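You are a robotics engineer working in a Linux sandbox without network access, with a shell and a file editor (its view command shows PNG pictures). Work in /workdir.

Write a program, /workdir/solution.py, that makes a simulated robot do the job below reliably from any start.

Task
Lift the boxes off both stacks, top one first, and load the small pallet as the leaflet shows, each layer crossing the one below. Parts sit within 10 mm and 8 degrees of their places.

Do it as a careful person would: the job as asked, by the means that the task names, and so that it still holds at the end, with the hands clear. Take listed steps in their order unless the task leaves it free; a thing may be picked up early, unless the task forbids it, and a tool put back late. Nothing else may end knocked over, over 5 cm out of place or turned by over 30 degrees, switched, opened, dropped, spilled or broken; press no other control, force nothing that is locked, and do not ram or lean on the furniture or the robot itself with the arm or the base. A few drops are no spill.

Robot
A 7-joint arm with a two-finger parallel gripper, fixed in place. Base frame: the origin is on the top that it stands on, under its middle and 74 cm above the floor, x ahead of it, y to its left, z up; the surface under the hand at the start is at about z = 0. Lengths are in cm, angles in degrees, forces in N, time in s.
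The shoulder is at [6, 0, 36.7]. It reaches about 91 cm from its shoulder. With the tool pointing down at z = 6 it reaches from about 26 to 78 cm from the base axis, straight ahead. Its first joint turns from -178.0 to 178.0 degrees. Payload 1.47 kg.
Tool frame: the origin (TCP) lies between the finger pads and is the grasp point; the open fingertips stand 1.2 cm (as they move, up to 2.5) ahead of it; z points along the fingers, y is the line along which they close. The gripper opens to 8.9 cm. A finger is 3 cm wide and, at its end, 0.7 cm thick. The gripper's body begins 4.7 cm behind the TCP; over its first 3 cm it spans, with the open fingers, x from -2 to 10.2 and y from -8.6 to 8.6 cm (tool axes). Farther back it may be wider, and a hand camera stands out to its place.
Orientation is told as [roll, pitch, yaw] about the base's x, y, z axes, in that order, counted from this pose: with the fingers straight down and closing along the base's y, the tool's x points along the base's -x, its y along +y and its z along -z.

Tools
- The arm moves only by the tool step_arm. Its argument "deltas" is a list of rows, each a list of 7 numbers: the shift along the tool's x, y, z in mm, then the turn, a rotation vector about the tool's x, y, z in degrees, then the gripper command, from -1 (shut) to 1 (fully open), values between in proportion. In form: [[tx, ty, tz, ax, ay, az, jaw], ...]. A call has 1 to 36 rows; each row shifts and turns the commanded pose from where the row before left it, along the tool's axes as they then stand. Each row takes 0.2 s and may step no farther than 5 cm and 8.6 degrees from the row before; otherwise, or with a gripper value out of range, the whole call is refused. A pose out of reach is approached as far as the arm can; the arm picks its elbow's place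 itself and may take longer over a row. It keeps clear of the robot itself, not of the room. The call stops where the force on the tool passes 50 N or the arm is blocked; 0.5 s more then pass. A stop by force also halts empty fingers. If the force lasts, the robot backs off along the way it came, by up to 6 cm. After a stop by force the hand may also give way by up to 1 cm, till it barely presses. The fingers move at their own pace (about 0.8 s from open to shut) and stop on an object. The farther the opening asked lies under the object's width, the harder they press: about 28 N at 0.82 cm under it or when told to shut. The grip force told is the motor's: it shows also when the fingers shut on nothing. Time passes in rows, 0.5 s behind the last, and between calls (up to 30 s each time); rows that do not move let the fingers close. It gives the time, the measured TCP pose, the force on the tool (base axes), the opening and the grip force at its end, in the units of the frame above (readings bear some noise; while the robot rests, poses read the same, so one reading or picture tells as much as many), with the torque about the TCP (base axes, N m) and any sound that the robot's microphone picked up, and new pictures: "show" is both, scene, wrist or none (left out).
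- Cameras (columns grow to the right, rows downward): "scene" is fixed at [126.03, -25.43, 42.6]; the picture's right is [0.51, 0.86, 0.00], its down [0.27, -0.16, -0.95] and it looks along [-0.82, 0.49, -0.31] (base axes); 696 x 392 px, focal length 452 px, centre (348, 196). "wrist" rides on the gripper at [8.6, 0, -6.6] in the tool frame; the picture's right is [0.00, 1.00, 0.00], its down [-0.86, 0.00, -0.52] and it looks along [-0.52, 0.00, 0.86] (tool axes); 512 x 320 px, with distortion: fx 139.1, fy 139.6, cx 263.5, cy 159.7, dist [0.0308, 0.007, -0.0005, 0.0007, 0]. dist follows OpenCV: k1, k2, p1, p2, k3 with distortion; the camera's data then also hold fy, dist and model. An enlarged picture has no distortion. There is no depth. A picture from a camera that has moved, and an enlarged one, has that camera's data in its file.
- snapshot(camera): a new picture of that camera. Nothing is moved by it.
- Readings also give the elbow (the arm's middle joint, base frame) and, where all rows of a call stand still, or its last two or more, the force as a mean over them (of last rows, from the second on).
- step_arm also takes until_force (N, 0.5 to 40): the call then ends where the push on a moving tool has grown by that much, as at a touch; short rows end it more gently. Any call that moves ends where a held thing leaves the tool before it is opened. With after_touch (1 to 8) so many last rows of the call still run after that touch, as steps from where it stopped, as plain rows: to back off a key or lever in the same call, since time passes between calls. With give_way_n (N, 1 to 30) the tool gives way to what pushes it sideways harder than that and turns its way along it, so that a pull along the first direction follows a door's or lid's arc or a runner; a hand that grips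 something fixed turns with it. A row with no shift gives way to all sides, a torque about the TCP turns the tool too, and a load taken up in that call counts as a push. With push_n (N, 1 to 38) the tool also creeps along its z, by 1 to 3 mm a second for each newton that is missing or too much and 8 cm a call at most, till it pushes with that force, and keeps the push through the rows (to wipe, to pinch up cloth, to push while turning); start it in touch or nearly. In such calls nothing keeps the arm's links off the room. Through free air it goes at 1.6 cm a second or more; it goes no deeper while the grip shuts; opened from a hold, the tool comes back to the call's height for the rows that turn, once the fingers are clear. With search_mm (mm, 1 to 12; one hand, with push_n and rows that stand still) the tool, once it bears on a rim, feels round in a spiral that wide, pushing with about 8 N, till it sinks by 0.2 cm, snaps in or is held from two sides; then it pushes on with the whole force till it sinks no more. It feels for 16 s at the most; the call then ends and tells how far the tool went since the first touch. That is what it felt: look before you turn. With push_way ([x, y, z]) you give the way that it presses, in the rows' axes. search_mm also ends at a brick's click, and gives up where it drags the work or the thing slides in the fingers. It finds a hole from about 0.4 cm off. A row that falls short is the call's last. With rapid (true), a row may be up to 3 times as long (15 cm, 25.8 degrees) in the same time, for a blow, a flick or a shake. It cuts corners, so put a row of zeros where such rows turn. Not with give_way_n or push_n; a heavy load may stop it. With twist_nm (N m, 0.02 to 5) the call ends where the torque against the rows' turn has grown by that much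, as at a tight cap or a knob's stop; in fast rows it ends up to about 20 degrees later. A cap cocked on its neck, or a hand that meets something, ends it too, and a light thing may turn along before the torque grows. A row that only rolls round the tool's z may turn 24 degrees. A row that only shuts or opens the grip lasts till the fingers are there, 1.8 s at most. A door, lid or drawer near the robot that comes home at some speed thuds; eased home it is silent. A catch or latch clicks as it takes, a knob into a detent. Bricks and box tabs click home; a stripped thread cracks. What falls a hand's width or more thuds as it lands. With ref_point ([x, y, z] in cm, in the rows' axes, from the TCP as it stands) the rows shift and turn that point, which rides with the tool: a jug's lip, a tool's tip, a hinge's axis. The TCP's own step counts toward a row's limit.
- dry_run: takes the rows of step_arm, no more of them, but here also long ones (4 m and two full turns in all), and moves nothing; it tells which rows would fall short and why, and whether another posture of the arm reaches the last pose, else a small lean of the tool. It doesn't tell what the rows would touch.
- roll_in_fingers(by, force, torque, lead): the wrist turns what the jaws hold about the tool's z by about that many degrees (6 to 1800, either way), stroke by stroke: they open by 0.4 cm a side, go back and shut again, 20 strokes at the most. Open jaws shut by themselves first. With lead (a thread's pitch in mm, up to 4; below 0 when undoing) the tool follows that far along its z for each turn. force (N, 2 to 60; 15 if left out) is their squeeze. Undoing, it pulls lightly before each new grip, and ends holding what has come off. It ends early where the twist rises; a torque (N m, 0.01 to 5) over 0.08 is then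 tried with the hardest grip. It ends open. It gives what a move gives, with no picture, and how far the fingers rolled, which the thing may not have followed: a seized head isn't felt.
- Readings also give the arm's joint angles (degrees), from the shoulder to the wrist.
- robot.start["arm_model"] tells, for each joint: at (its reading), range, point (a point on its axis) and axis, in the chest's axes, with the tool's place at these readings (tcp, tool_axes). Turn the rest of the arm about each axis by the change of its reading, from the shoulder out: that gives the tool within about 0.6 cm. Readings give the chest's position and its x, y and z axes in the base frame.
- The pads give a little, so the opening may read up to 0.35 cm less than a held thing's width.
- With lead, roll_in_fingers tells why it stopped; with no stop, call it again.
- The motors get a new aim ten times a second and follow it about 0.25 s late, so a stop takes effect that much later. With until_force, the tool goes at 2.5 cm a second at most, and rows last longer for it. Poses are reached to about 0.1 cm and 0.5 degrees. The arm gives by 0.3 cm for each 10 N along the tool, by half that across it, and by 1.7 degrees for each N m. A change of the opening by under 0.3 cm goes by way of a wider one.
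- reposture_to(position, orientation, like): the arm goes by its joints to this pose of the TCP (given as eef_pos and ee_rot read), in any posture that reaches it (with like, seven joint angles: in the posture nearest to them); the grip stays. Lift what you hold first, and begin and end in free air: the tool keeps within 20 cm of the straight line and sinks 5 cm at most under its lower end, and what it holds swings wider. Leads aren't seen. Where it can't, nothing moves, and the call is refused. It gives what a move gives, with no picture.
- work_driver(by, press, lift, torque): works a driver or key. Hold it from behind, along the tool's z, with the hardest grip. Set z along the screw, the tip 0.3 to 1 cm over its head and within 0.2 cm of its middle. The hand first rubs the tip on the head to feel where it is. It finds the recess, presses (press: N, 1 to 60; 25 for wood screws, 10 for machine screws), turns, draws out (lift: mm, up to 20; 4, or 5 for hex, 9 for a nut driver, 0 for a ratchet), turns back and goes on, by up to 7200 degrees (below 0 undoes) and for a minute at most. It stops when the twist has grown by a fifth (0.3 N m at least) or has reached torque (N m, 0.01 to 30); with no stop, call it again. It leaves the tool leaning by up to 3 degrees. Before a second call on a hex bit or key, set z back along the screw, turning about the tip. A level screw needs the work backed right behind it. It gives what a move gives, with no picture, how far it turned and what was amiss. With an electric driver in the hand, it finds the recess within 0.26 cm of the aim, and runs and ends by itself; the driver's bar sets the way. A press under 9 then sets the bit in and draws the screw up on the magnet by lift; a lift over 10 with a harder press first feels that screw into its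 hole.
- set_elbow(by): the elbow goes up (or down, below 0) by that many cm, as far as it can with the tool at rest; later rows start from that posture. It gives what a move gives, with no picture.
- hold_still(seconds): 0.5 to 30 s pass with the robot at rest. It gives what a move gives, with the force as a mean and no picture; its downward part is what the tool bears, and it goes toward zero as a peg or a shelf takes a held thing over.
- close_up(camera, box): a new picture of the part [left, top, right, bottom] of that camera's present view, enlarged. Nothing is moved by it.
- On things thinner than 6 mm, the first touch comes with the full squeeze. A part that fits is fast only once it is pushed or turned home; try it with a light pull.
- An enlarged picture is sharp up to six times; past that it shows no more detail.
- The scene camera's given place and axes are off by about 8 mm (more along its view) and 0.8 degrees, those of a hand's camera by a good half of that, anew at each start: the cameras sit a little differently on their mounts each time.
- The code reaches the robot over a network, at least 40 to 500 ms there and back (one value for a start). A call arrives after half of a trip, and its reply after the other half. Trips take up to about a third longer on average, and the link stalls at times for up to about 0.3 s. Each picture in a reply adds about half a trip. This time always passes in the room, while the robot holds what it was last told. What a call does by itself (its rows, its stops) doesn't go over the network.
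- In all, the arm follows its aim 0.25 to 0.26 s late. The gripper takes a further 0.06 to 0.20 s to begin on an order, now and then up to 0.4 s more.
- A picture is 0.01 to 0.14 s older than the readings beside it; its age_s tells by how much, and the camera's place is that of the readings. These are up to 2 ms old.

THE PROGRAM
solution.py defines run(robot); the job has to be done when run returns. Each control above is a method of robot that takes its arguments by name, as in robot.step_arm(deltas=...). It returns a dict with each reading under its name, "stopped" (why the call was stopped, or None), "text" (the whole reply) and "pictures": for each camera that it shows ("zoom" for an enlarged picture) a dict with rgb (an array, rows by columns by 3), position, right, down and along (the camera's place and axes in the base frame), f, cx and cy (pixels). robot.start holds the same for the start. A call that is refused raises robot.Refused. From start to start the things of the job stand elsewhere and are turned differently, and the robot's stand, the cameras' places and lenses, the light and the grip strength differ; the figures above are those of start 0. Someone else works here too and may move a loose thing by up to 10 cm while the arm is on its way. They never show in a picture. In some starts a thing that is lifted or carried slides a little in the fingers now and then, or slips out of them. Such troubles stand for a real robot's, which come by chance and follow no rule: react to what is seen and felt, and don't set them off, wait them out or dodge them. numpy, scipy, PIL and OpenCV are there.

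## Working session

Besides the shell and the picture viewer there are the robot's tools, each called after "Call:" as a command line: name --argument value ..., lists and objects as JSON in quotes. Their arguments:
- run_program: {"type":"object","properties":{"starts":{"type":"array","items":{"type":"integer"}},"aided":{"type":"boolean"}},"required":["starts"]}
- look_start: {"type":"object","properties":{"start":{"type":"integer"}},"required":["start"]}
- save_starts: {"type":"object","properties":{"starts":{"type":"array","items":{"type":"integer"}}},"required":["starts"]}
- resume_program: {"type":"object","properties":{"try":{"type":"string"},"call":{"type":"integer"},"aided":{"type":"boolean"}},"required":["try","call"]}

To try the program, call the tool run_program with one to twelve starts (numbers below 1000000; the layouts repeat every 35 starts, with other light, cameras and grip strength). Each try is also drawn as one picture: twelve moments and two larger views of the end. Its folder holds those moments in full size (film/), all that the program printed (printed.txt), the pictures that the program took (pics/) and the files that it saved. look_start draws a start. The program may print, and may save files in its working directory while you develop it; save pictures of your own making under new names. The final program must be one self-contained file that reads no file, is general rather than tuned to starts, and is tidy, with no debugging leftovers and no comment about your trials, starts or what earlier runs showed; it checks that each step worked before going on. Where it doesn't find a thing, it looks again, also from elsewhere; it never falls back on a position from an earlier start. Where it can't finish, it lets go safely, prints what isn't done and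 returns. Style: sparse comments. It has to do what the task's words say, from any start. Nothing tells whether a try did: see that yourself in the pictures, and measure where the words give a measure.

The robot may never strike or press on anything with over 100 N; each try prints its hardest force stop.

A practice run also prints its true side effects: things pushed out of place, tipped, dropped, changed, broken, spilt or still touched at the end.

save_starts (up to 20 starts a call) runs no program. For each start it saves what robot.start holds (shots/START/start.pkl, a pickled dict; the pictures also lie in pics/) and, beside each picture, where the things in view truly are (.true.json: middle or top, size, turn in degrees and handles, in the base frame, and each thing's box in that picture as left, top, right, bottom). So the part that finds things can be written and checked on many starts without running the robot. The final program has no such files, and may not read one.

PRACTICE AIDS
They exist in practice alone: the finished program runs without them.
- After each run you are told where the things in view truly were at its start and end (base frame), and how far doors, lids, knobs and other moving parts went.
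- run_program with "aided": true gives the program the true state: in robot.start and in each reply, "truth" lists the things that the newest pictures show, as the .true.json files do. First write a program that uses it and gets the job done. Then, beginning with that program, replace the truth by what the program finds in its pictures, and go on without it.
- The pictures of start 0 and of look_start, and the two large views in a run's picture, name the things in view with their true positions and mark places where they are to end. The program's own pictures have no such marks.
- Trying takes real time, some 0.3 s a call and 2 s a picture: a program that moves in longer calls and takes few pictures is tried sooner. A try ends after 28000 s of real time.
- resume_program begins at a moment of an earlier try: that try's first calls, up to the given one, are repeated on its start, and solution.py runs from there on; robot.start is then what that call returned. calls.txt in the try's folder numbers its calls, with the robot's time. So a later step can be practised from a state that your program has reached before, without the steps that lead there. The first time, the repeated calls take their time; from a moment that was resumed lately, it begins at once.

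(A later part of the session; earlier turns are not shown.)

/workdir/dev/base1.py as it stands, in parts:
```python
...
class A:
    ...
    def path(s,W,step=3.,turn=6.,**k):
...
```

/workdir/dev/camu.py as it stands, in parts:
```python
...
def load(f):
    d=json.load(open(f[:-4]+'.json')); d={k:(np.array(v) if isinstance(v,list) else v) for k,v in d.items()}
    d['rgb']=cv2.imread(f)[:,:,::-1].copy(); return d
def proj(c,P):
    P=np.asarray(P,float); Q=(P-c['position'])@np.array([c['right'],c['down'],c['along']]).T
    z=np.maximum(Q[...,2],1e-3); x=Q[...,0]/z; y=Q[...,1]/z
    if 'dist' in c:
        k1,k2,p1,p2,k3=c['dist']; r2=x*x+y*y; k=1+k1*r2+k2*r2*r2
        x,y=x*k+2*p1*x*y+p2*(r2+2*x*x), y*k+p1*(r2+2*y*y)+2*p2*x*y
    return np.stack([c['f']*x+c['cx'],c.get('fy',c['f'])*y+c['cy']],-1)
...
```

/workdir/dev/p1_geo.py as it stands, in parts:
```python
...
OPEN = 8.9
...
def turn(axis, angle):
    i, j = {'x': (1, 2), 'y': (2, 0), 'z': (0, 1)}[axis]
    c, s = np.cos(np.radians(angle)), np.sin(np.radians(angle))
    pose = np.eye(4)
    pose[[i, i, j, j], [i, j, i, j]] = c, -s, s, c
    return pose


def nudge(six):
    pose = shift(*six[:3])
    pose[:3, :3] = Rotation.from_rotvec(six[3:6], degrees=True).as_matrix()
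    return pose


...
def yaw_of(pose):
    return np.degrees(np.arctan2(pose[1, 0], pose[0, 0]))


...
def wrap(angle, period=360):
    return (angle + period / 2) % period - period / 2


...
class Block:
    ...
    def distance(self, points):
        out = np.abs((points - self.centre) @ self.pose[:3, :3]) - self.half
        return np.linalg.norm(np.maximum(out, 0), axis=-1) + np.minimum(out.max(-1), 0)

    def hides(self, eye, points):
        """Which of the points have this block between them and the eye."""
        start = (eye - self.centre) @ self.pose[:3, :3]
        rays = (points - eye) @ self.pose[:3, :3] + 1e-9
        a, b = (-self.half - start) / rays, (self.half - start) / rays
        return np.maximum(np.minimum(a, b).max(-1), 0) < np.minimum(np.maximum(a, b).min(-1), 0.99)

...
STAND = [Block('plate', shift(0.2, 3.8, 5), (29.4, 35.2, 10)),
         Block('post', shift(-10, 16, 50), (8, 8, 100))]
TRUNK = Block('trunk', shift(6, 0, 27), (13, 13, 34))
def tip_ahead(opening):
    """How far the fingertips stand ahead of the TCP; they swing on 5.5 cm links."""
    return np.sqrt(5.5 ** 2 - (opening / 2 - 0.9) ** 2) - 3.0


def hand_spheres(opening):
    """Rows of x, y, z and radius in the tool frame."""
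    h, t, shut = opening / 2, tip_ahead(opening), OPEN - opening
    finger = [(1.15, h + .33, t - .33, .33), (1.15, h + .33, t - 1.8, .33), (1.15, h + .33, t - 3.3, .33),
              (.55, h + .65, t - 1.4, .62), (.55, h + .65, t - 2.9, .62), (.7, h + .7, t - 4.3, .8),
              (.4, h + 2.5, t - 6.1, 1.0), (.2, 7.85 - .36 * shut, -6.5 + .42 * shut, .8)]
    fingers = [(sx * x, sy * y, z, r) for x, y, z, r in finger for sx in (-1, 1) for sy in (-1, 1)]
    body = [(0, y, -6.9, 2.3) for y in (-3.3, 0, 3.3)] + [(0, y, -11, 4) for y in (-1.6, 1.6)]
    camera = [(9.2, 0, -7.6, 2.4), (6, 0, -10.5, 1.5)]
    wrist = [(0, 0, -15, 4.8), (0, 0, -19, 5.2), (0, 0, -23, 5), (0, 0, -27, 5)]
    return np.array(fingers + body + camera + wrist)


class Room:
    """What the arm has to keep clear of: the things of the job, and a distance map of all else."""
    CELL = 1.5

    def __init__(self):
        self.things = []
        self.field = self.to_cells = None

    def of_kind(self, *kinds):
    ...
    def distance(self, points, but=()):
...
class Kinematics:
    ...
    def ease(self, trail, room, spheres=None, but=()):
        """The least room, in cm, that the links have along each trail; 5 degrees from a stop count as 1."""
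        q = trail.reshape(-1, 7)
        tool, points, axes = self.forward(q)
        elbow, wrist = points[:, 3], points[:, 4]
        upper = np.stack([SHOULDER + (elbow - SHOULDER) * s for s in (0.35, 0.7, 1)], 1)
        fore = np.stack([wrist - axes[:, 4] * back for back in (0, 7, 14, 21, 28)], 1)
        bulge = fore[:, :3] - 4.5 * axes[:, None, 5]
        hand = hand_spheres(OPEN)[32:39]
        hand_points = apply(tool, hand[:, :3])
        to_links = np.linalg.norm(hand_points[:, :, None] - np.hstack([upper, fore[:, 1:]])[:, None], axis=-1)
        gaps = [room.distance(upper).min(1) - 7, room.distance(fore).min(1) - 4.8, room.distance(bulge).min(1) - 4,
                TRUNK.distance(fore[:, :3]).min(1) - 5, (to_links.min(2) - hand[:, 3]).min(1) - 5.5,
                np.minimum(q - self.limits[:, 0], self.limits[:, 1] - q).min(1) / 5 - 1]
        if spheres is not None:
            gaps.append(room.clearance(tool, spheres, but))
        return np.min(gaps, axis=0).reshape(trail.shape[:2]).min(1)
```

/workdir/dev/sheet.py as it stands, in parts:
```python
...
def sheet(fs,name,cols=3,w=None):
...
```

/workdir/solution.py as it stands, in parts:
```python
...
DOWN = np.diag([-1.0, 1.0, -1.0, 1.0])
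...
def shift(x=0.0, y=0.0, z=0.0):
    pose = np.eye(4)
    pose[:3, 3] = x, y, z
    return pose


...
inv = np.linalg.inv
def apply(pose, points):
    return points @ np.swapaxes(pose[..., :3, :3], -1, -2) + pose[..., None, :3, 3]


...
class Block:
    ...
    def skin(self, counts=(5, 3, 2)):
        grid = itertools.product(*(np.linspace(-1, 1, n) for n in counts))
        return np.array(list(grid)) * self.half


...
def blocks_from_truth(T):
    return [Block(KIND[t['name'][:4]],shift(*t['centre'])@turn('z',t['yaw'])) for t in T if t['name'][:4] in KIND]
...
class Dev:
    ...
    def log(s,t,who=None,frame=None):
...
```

```bash
cd /workdir; cat > tmp/v.py <<'E'
import pickle,sys,cv2; sys.path.insert(0,'dev'); from sheet import sheet
ims=[]
for r in ('011_start45','011_start52','011_start63','011_start2'):
    V,T=pickle.load(open(f'runs/{r}/survey.pkl','rb'))
    for tag,p,_,_ in V:
        if tag in('v1','v2','v3'): ims.append(p['rgb'][:,:,::-1].copy())
print([(t,p['f'],p['cx'],p['cy'],p['rgb'].shape,p['rgb'].dtype) for t,p,_,_ in V]); print(V[0][1].keys())
sheet(ims,'tmp/s.png',3)
E
python3 tmp/v.py
```

```text
[('v1', 146.2, 261.7, 159.4, (320, 512, 3), dtype('uint8')), ('v2', 146.2, 261.7, 159.4, (320, 512, 3), dtype('uint8')), ('v2z', 243.0, 261.7, 250.0, (320, 512, 3), dtype('uint8')), ('v3', 146.2, 261.7, 159.4, (320, 512, 3), dtype('uint8')), ('v3z', 288.1, 253.4, 278.1, (320, 512, 3), dtype('uint8')), ('v4z', 288.1, 253.4, 278.1, (320, 512, 3), dtype('uint8')), ('v5', 146.2, 261.7, 159.4, (320, 512, 3), dtype('uint8')), ('v5z', 288.1, 253.4, 278.1, (320, 512, 3), dtype('uint8'))]
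dict_keys(['position', 'right', 'down', 'along', 'f', 'cx', 'cy', 'age_s', 'rgb'])
```

View /workdir/tmp/s.png

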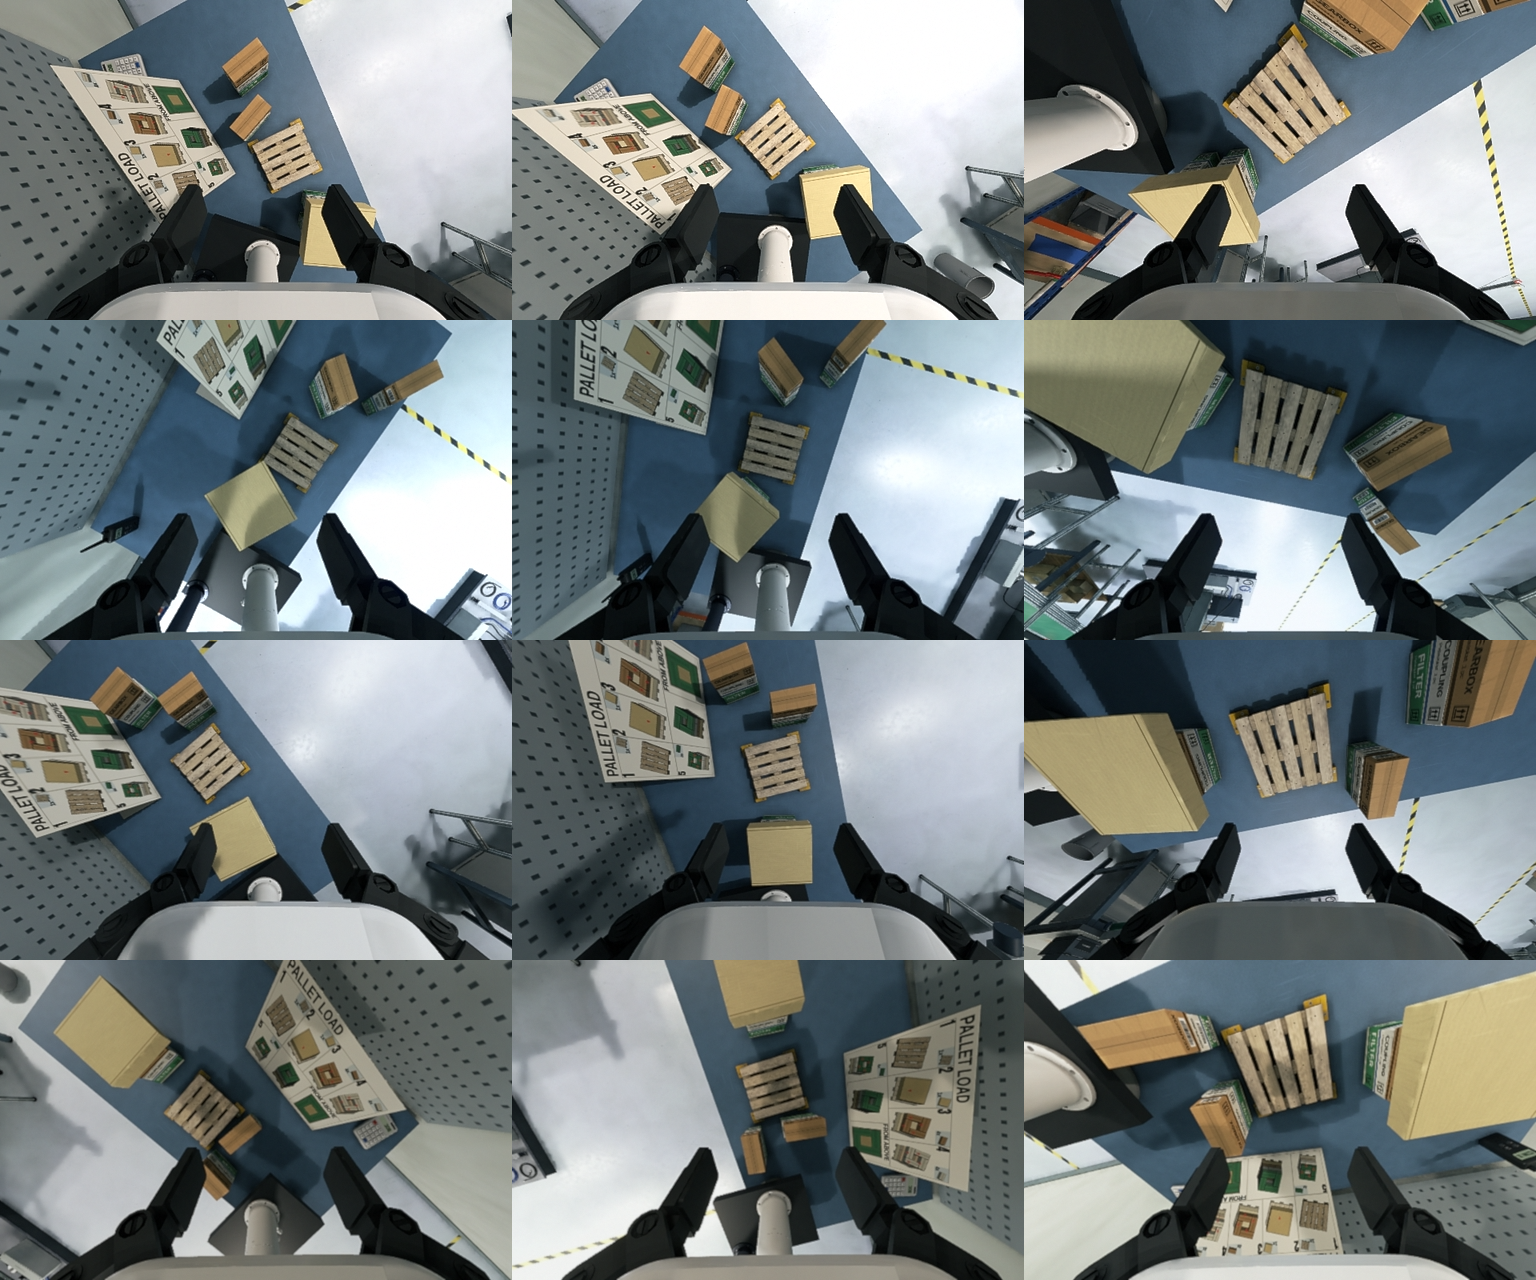

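```bash
cd /workdir; cat > tmp/v.py <<'E'
import pickle,sys,cv2,glob; sys.path.insert(0,'dev'); from camu import proj
exec(open('/workdir/solution.py').read())
A=[]
for k in range(35):
    s=pickle.load(open(f'shots/{k}/start.pkl','rb')); c=s['pictures']['wrist']
    T=shift(*s['eef_pos']); T[:3,:3]=Rotation.from_euler('xyz',s['ee_rot'],degrees=True).as_matrix(); T=T@DOWN
    A.append([*apply(inv(T),np.array([c['position']]))[0],*(np.array(c['along'])@T[:3,:3]),c['f'],c['cx'],c['cy'],*c['rgb'].shape[:2]])
A=np.array(A); print(A.min(0),A.max(0),sep='\n')
def chroma(c): 
    l=np.log(c+4.); return np.array([l[0]-l[1],l[2]-l[1],l[1]])
for f in sorted(glob.glob('runs/01*/survey.pkl')):
    V,T=pickle.load(open(f,'rb')); c={a:np.array(b) for a,b in [v for v in V if v[0]=='v2'][0][1].items()}
    B=blocks_from_truth(T); o=f[5:17]
    def col(P):
        u=proj(c,P).round().astype(int); ok=(u[:,0]>=0)&(u[:,0]<512)&(u[:,1]>=0)&(u[:,1]<320)
        return chroma(np.median(c['rgb'][u[ok,1],u[ok,0]],0)) if ok.any() else np.zeros(3)
    P=[b for b in B if b.kind=='pallet'][0]
    for kind in('pallet','wide','brown'):
        b=max([b for b in B if b.kind==kind],key=lambda b:np.linalg.norm(b.centre-[t for t in B if t.kind=='wide'][0].centre))
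        o+=f' {kind} {col(apply(b.pose,b.skin((7,7,1))*[.8,.8,-1]))}'
    g=lambda x,y,z: apply(P.pose,np.array([[x+i,y,z] for i in range(-10,11)],float))
    print(o,'table',col(g(0,-18,-1.6)),'floor',col(g(0,-40,-1.6)),'peg',col(g(-30,56,15)))
E
python3 tmp/v.py
```

```text
[  8.53  -0.1   -6.68  -0.52  -0.     0.85 139.1  263.5  159.7  320.   512.  ]
[  8.78   0.15  -6.6   -0.52   0.     0.86 139.1  263.5  159.7  320.   512.  ]
010_start3/s pallet [ 0.05 -0.14  5.15] wide [ 0.04 -0.26  5.23] brown [ 0.2  -0.36  4.89] table [-0.27  0.2   4.79] floor [-0.03  0.03  5.44] peg [-0.02  0.01  5.42]
011_start134 pallet [ 0.06 -0.16  5.1 ] wide [ 0.07 -0.3   5.16] brown [ 0.21 -0.38  4.88] table [-0.25  0.17  4.77] floor [-0.04  0.04  5.44] peg [-0.2   0.05  4.29]
011_start2/s pallet [ 0.1  -0.23  4.57] wide [ 0.12 -0.36  4.99] brown [ 0.24 -0.43  4.69] table [-0.27  0.13  4.43] floor [-0.03  0.02  5.28] peg [0. 0. 0.]
011_start45/ pallet [ 0.12 -0.18  5.32] wide [ 0.1  -0.33  5.41] brown [ 0.27 -0.43  5.08] table [-0.14  0.12  4.98] floor [0.   0.   5.56] peg [ 0.02 -0.03  5.53]
011_start48/ pallet [ 0.08 -0.18  4.98] wide [ 0.07 -0.3   5.19] brown [0. 0. 0.] table [-0.23  0.16  4.7 ] floor [-0.03  0.03  5.4 ] peg [-0.25  0.    3.14]
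011_start49/ pallet [ 0.03 -0.14  5.14] wide [ 0.04 -0.25  5.18] brown [ 0.17 -0.36  4.99] table [-0.27  0.18  4.83] floor [-0.07  0.05  5.45] peg [-0.05  0.01  5.39]
011_start52/ pallet [-0.02 -0.11  4.6 ] wide [-0.02 -0.26  4.74] brown [ 0.12 -0.35  4.51] table [-0.37  0.23  4.47] floor [-0.07  0.05  5.45] peg [-0.2   0.07  4.6 ]
011_start61/ pallet [ 0.12 -0.21  5.09] wide [ 0.11 -0.33  5.16] brown [ 0.26 -0.42  4.86] table [-0.19  0.13  4.74] floor [-0.    0.02  5.43] peg [-0.11  0.    4.3 ]
011_start63/ pallet [ 0.08 -0.18  4.92] wide [ 0.09 -0.31  4.98] brown [ 0.21 -0.38  4.64] table [-0.23  0.17  4.58] floor [-0.03  0.04  5.34] peg [-0.2   0.04  4.01]
011_start68/ pallet [ 0.12 -0.23  4.9 ] wide [ 0.1  -0.38  4.98] brown [ 0.26 -0.43  4.66] table [-0.21  0.1   4.61] floor [-0.03  0.    5.3 ] peg [-0.19 -0.02  4.08]
```

```bash
cd /workdir; python3 - <<'E'
s=open('dev/p1_geo.py').read()
old=s[s.index("    body = [(0, y, -6.9"):s.index("class Room:")]
new='''    body = [(0, y, -6.6, 2.2) for y in (-4.2, 0, 4.2)] + [(x, y, -10.3, 2.9) for x in (-1.1, 1.1) for y in (-3, 3)]
    camera = [(9.2, 0, -7.6, 2.4), (6, 0, -10.5, 1.5)]
    wrist = [(0, -4.6, -14.8, 2.8), (0, 0, -15, 4.8), (0, 0, -19, 5.2), (0, 0, -23, 5), (0, 0, -27, 5)]
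    return np.array(fingers + body + camera + wrist)


PADS, BEHIND_PADS, HOUSING = slice(24), slice(24, None), slice(32, None)   # parts of those rows


'''
s=s.replace(old,new).replace("hand = hand_spheres(OPEN)[32:39]","hand = hand_spheres(OPEN)[HOUSING][:9]")
open('dev/p1_geo.py','w').write(s)
E
cat > dev/p3_view.py <<'E'


# ---------------------------------------------------------------- pictures

TINTS = {'table': (-0.25, 0.16, 0.075), 'pallet': (0.07, -0.17, 0.11), 'wide': (0.07, -0.31, 0.11),   # log of red and of
         'brown': (0.23, -0.40, 0.13), 'white': (0.0, -0.03, 0.11), 'green': (-0.55, -0.25, 0.25)}    # blue over green; spread
FLAT, PITCHED, ANY = (0, 1, 5), (0, 2, 4), (0, 1, 2, 3, 4, 5)   # ways in which a thing may be off


def tint_of(colours):
    logs = np.log(colours + 4)
    return logs[..., ::2] - logs[..., 1:2]


def rim(block, spacing=1.0):
    """Points along the edges of the upper face, their outward normals and the side that they face."""
    a, b, c = block.half
    boards = [(x, 1.6) for x in np.linspace(-8.4, 8.4, 5)] if block.kind == 'pallet' else [(0, a)]
    rows = []
    for (middle, half), sign in itertools.product(boards, (-1, 1)):
        long, short = (np.linspace(0.6 - v, v - 0.6, int(2 * v / spacing) + 1) for v in (b, half))
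        rows += [(middle + sign * half, y, c, sign, 0, 0, sign + 1) for y in long]
        rows += [(middle + x, sign * b, c, 0, sign, 0, sign + 2) for x in short]
    rows = np.array(rows)
    return rows[:, :3], rows[:, 3:6], rows[:, 6]


class Camera:
    """What is learnt about the hand's camera: how it sits on its mount, and its colour cast."""

    def __init__(self):
        self.mount, self.cast = np.eye(4), np.zeros(2)

    def likeness(self, colours, kind):
        *tint, spread = TINTS[kind]
        off = np.linalg.norm(tint_of(colours) - self.cast - tint, axis=-1) / spread
        lit = np.clip(colours[..., 1] / (40 if kind == 'white' else 15) - 1, 0, 1)
        return np.nan_to_num(lit / (1 + off ** 4 / 4))


class View:
    def __init__(self, picture, camera, tool, opening):
        self.camera, self.f = camera, picture['f']
        self.image = cv2.GaussianBlur(np.asarray(picture['rgb'], np.float32), (0, 0), 0.6)
        self.middle = np.array([picture['cx'], picture['cy']])
        self.nominal = shift(*picture['position'])
        self.nominal[:3, :3] = np.transpose([picture[axis] for axis in ('right', 'down', 'along')])
        self.hand = [Block('hand', tool @ shift(0, 0, -9), (7, 14, 9))]
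        for side in (-1, 1):
            self.hand += [Block('hand', tool @ shift(0, side * (opening / 2 + 0.7), tip_ahead(opening) - 2.5), (3.4, 1.8, 5.6)),
                          Block('hand', tool @ shift(0, side * (opening / 2 + 2.6), -4.6), (3, 4.4, 5))]

    @property
    def pose(self):
        return self.nominal @ self.camera.mount

    def pixels(self, points):
        local = (points - self.pose[:3, 3]) @ self.pose[:3, :3]
        return self.f * local[..., :2] / np.maximum(local[..., 2:], 1e-3) + self.middle

    def colours(self, points):
        """For a table of points; not a number where they lie outside the picture."""
        pixels = np.clip(self.pixels(points), -9, 9999).astype(np.float32)
        return cv2.remap(self.image, pixels, None, cv2.INTER_LINEAR, borderValue=(np.nan,) * 3)

    def shows(self, points, blocks):
        pixels = self.pixels(points)
        shown = ((pixels > 3) & (pixels < np.array(self.image.shape[1::-1]) - 4)).all(-1)
        for block in [*self.hand, *STAND, TRUNK, *blocks]:
            shown &= ~block.hides(self.pose[:3, 3], points)
        return shown

    def marks(self, block, poses, margin, spacing=1.0):
        """For each pose and each point of the rim: is the right colour inside and another outside?"""
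        points, normals, _ = rim(block, spacing)
        inner, outer = (self.colours(apply(poses, points + way * margin * normals)) for way in (-1, 1))
        contrast = np.linalg.norm(inner - outer, axis=-1) / (np.linalg.norm(inner, axis=-1) + 20)
        return self.camera.likeness(inner, block.kind) * np.minimum(contrast / 0.16, 1)

    def match(self, block, poses, margin, spacing=1.0):
        """How well the block's upper face shows at each of the poses."""
        marks, sides = np.nan_to_num(self.marks(block, poses, margin, spacing), nan=0.3), rim(block, spacing)[2]
        by_side = np.array([marks[:, sides == side].mean(1) for side in range(4)])
        return (2 * marks.mean(1) + by_side.mean(0) + by_side.min(0)) / 4

    def edges(self, block, reach, others):
        """Where the rim is seen: its points, their pixels, the directions across it and weights."""
        points, normals, _ = rim(block, 0.5)
        steps = np.arange(-reach - 0.3, reach + 0.31, 0.04)
        across = apply(block.pose, points[:, None] + steps[:, None] * normals[:, None])
        colours = self.colours(across)
        usable = np.isfinite(colours).all((1, 2)) & self.shows(across[:, 0], others)
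        colours = np.nan_to_num(colours)
        slope = np.linalg.norm(ndimage.gaussian_filter1d(colours, 1.5, axis=1, order=1, mode='nearest'), axis=-1)
        slope /= np.linalg.norm(colours[:, :5].mean(1), axis=-1, keepdims=True) + 20
        inside = np.linalg.norm(colours - colours[:, :5].mean(1, keepdims=True), axis=-1) / (np.linalg.norm(colours, axis=-1) + 20)
        passed = np.pad(np.maximum.accumulate(inside, 1), ((0, 0), (5, 0)))[:, :-5]
        peaks = (slope == ndimage.maximum_filter1d(slope, 5, axis=1)) & (np.abs(steps) < reach)
        best = (peaks * np.sqrt(slope) * np.exp(-passed / 0.15 - (steps / reach) ** 2 / 2)).argmax(1)
        rows = np.arange(len(points))
        weights = usable * peaks[rows, best] * np.minimum(slope[rows, best] / 0.012, 1)
        weights = weights * self.camera.likeness(colours[:, 3], block.kind)
        along = self.pixels(apply(block.pose, points + 0.1 * np.cross(normals, (0, 0, 1)))) - self.pixels(apply(block.pose, points))
        square = along[:, ::-1] * (1, -1) / (np.linalg.norm(along, axis=1, keepdims=True) + 1e-9)
        keep = weights > 0.1
        return points[keep], self.pixels(across[rows, best])[keep], (square * weights[:, None])[keep]


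def fit(blocks, views, things, ways=FLAT, calibrate=False, reaches=(0.7, 0.45, 0.3)):
    """Moves the blocks, and if asked the camera on its mount, till their rims lie on the edges seen."""
    camera = views[0].camera
    for reach in reaches:
        seen = [(view, block, *view.edges(block, reach, [thing for thing in things if thing is not block]))
                for view in views for block in blocks]
        poses, mount = [block.pose for block in blocks], camera.mount

        def misses(change):
            for i, (block, pose) in enumerate(zip(blocks, poses)):
                block.pose = pose @ nudge(change[i * len(ways):(i + 1) * len(ways)] @ np.eye(6)[list(ways)])
            if calibrate:
                camera.mount = mount @ nudge(change[-6:])
            return np.concatenate([((view.pixels(apply(block.pose, points)) - pixels) * square).sum(1)
                                   for view, block, points, pixels, square in seen] + [0.3 * change])

        start = np.zeros(len(blocks) * len(ways) + 6 * calibrate)
        scale = np.mean([view.f / np.linalg.norm(view.pose[:3, 3] - block.centre) for view, block, *_ in seen]) * reach / 4
        misses(optimize.least_squares(misses, start, loss='cauchy', f_scale=max(scale, 0.5), max_nfev=20).x)


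def support(block, views, things):
    """The share of its rim that shows where it should, of what the views can see."""
    points = apply(block.pose, rim(block)[0])
    others = [thing for thing in things if thing is not block]
    marks = np.concatenate([view.marks(block, block.pose[None], 0.35)[0][view.shows(points, others)] for view in views])
    return np.nansum(marks) / max(len(marks), 0.6 * len(points))


def scan(view, kind, height, allowed, size=None):
    """Likely poses of such a thing, lying flat with its top at that height."""
    block = Block(kind, np.eye(4), size)
    x, y = np.meshgrid(np.arange(-45, 100, 0.5), np.arange(-90, 90, 0.5))
    grid = np.stack([x, y, np.full_like(x, height)], -1)
    share = ndimage.uniform_filter(view.camera.likeness(view.colours(grid), kind), int(2.6 * block.half[1]))
    spots = grid[share > np.clip(share.max() - 0.4, 0.4, 0.55)] - (0, 0, block.half[2])
    spots = spots[allowed(spots)]
    if not len(spots):
        return []
    poses = np.tile(np.eye(4), (len(spots), 1, 1))
    poses[:, :3, 3] = spots
    yaws = np.arange(0, 180, 4)
    scores = np.array([view.match(block, poses @ turn('z', yaw), 0.45, block.half[1] / 2.5) for yaw in yaws])
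    best, found = scores.max(0), []
    while best.max() > 0.45 and len(found) < 6:
        i = best.argmax()
        found.append(Block(kind, poses[i] @ turn('z', yaws[scores[:, i].argmax()]), size))
        best[found[-1].distance(spots) < 0] = 0
    return found
E
cat > dev/t_vis.py <<'E'
import pickle,sys,glob,time
for n in ('p1_geo','p2_arm','p3_view','truthroom'): exec(open(f'/workdir/dev/{n}.py').read())
np.set_printoptions(precision=2,suppress=True,linewidth=200)
def tool(p,r):
    T=shift(*p); T[:3,:3]=Rotation.from_euler('xyz',r,degrees=True).as_matrix(); return T@DOWN
def err(b,B):
    t=min([t for t in B if t.kind==b.kind],key=lambda t:np.linalg.norm(t.centre-b.centre))
    return '%.2f/%.1f'%(np.linalg.norm(t.centre-b.centre),wrap(yaw_of(t.pose)-yaw_of(b.pose),90 if b.kind=='wide' else 180))
if __name__=='__main__':
  for f in sorted(glob.glob('runs/01*/survey.pkl')):
    V,T=pickle.load(open(f,'rb')); B=blocks_from_truth(T); cam=Camera()
    W={t:View(p,cam,tool(a,b),OPEN) for t,p,a,b in V}
    t=tint_of(W['v1'].image).reshape(-1,2); d=t[:,1]-t[:,0]; cam.cast=np.median(t[(d>0.28)&(W['v1'].image[...,2].ravel()>50)],0)-TINTS['table'][:2]
    print(f,cam.cast)
    for tag in('v1','v2'):
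      o='   '+tag
      for kind,h in(('pallet',3.1),('wide',19.4),('brown',14.4)):
        t0=time.time(); F=scan(W[tag],kind,h,lambda p:np.hypot(p[:,0]-6,p[:,1])<90); o+=' | %s %.1fs'%(kind,time.time()-t0)
        for b in F[:4]:
            fit([b],[W[tag]],[]); o+=' %s(%.2f)'%(err(b,B),support(b,[W[tag]],[]))
      print(o)
E
python3 dev/t_vis.py
```

```text
runs/010_start3/survey.pkl [-0.08  0.06]
   v1 | pallet 11.0s 0.56/0.3(0.78) 31.89/75.5(0.41) 40.36/44.5(0.40) 23.21/35.4(0.32) | wide 0.2s | brown 0.3s 0.18/0.2(0.86) 0.27/0.0(0.78) 8.33/89.4(0.33) 29.79/-37.9(0.40)
   v2 | pallet 12.9s 0.46/0.2(0.84) 48.13/63.7(0.41) 12.17/33.0(0.38) 22.87/-52.0(0.38) | wide 0.3s 0.55/0.6(0.85) | brown 0.6s 0.45/0.3(0.94) 0.60/0.5(0.93) 31.23/-36.7(0.38) 2.97/9.5(0.45)
runs/011_start134/survey.pkl [-0.08  0.04]
   v1 | pallet 10.9s 0.37/-0.3(0.81) 51.29/13.0(0.46) 40.14/60.6(0.38) 38.04/52.2(0.40) | wide 0.2s 0.60/-0.0(0.83) | brown 0.7s 0.41/0.0(0.97) 3.14/5.3(0.61) 0.39/-0.6(0.86) 36.59/-69.7(0.56)
   v2 | pallet 3.3s 0.40/-0.3(0.85) 58.05/32.2(0.46) 36.78/44.6(0.39) 41.45/72.2(0.37) | wide 0.2s 0.40/0.1(0.95) | brown 0.6s 0.45/0.3(0.99) 2.41/-0.7(0.71) 6.21/-7.7(0.58) 34.42/18.9(0.41)
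runs/011_start2/survey.pkl [-0.02 -0.02]
   v1 | pallet 10.8s 0.80/-0.2(0.91) 49.81/-8.1(0.45) 50.22/-82.9(0.43) 53.57/54.1(0.38) | wide 0.4s 1.02/-1.4(0.73) | brown 0.9s 0.53/-0.1(0.98) 1.28/13.3(0.70) 32.81/-78.8(0.48)
   v2 | pallet 11.4s 0.84/-0.3(0.97) 65.68/72.0(0.48) 58.16/66.3(0.42) 62.53/27.8(0.42) | wide 0.2s 1.02/0.3(0.70) | brown 0.6s 0.41/-0.8(0.86) 0.62/-1.1(0.90) 34.86/-73.4(0.39)
runs/011_start45/survey.pkl [-0.01  0.  ]
   v1 | pallet 7.2s 0.74/-0.0(0.82) 49.84/71.8(0.40) 66.37/85.4(0.46) 57.96/60.8(0.42) | wide 0.3s | brown 0.5s 0.80/-0.0(0.97) 0.76/-0.2(0.93) 29.07/-70.5(0.47)
   v2 | pallet 7.3s 0.75/-0.0(0.84) 60.09/81.4(0.43) 59.78/27.2(0.43) 56.14/36.4(0.46) | wide 0.3s 0.64/-0.4(0.98) | brown 0.6s 0.76/-0.5(0.98) 0.78/0.4(0.97) 2.75/-6.5(0.43) 5.61/-61.7(0.35)
runs/011_start48/survey.pkl [-0.08  0.03]
   v1 | pallet 5.1s 1.32/-0.4(0.76) 37.30/20.3(0.45) 42.61/53.5(0.41) 38.19/-26.5(0.39) | wide 0.3s 0.97/0.1(0.72) | brown 0.5s 1.67/0.3(0.93) 42.37/46.3(0.49) 0.88/-0.5(0.74) 5.10/-0.2(0.39)
   v2 | pallet 7.7s 1.41/-0.3(0.80) 44.29/76.3(0.46) 43.21/48.4(0.45) 47.57/-71.2(0.43) | wide 0.2s 1.01/0.1(0.90) | brown 0.6s 1.73/-0.1(0.95) 42.99/48.2(0.39) 43.79/-24.2(0.46)
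runs/011_start49/survey.pkl [-0.12  0.06]
   v1 | pallet 9.4s 0.93/0.2(0.79) 61.25/57.1(0.43) 70.76/87.5(0.10) 53.07/48.4(0.39) | wide 0.2s 0.99/-0.2(0.87) | brown 0.7s 0.72/-0.3(0.94) 0.60/0.0(0.90) 34.14/0.4(0.56) 36.46/88.4(0.28)
   v2 | pallet 13.2s 0.89/0.2(0.78) 66.56/-34.1(0.45) 59.50/57.9(0.44) 59.30/0.0(0.34) | wide 0.4s 0.96/-0.2(0.83) | brown 0.6s 0.63/-0.2(0.94) 0.51/0.1(0.89) 35.69/80.4(0.37)
runs/011_start52/survey.pkl [-0.16  0.08]
   v1 | pallet 13.4s 0.55/-0.1(0.85) 39.54/40.3(0.44) 51.57/23.9(0.45) | wide 0.4s 0.40/0.1(0.84) | brown 0.7s 0.48/-0.2(0.95) 0.37/-0.4(0.74) 3.44/-6.7(0.45) 15.50/-2.1(0.43)
   v2 | pallet 7.9s 0.66/0.0(0.90) 58.83/-9.0(0.41) 41.71/52.8(0.38) 46.35/68.0(0.38) | wide 0.3s 1.12/-0.4(0.79) | brown 0.8s 0.71/-0.1(0.94) 0.40/0.0(0.97) 17.00/-2.0(0.45) 40.06/-0.8(0.51)
runs/011_start61/survey.pkl [-0.03  0.01]
   v1 | pallet 6.0s 0.19/-0.4(0.85) 52.59/56.6(0.46) 46.36/76.9(0.40) 64.77/73.5(0.44) | wide 0.2s 0.32/0.0(0.55) | brown 0.6s 0.50/-0.5(0.97) 0.41/-0.1(0.98) 30.24/79.0(0.40)
   v2 | pallet 6.4s 0.24/-0.3(0.87) 53.11/61.0(0.40) 43.86/16.5(0.43) 62.22/53.3(0.42) | wide 0.2s 0.21/0.0(0.87) | brown 0.6s 0.52/-0.6(0.98) 0.44/-0.1(0.99) 29.72/82.5(0.36)
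runs/011_start63/survey.pkl [-0.08  0.05]
   v1 | pallet 8.3s 1.32/-0.7(0.75) 64.44/-12.8(0.44) 37.27/44.7(0.39) 50.48/68.0(0.39) | wide 0.3s 1.71/0.5(0.86) | brown 0.8s 1.41/-0.8(0.88) 2.11/-1.2(0.92) 5.05/-1.0(0.66) 28.02/42.8(0.62)
   v2 | pallet 10.8s 1.05/-0.5(0.77) 55.97/36.6(0.49) 53.23/41.3(0.42) 42.02/72.3(0.38) | wide 0.4s 1.24/-0.3(0.74) | brown 0.9s 0.81/-0.8(0.88) 1.12/-1.1(0.90) 29.54/44.9(0.47) 27.21/-63.3(0.45)
runs/011_start68/survey.pkl [-0.05 -0.02]
   v1 | pallet 6.0s 0.39/-0.6(0.71) 47.72/41.9(0.45) 35.08/-84.5(0.43) 41.82/64.8(0.35) | wide 0.3s 0.48/-0.6(0.94) | brown 0.8s 0.39/-0.1(0.93) 0.57/-0.4(0.89) 3.74/-0.6(0.53) 3.43/-7.1(0.41)
   v2 | pallet 3.5s 0.46/-0.4(0.75) 51.33/4.7(0.44) 39.01/58.0(0.36) 60.90/58.3(0.39) | wide 0.4s 0.58/-0.6(0.81) | brown 0.7s 0.51/-0.1(0.93) 1.17/-0.0(0.71) 8.80/-0.0(0.41) 34.26/-77.4(0.46)
```

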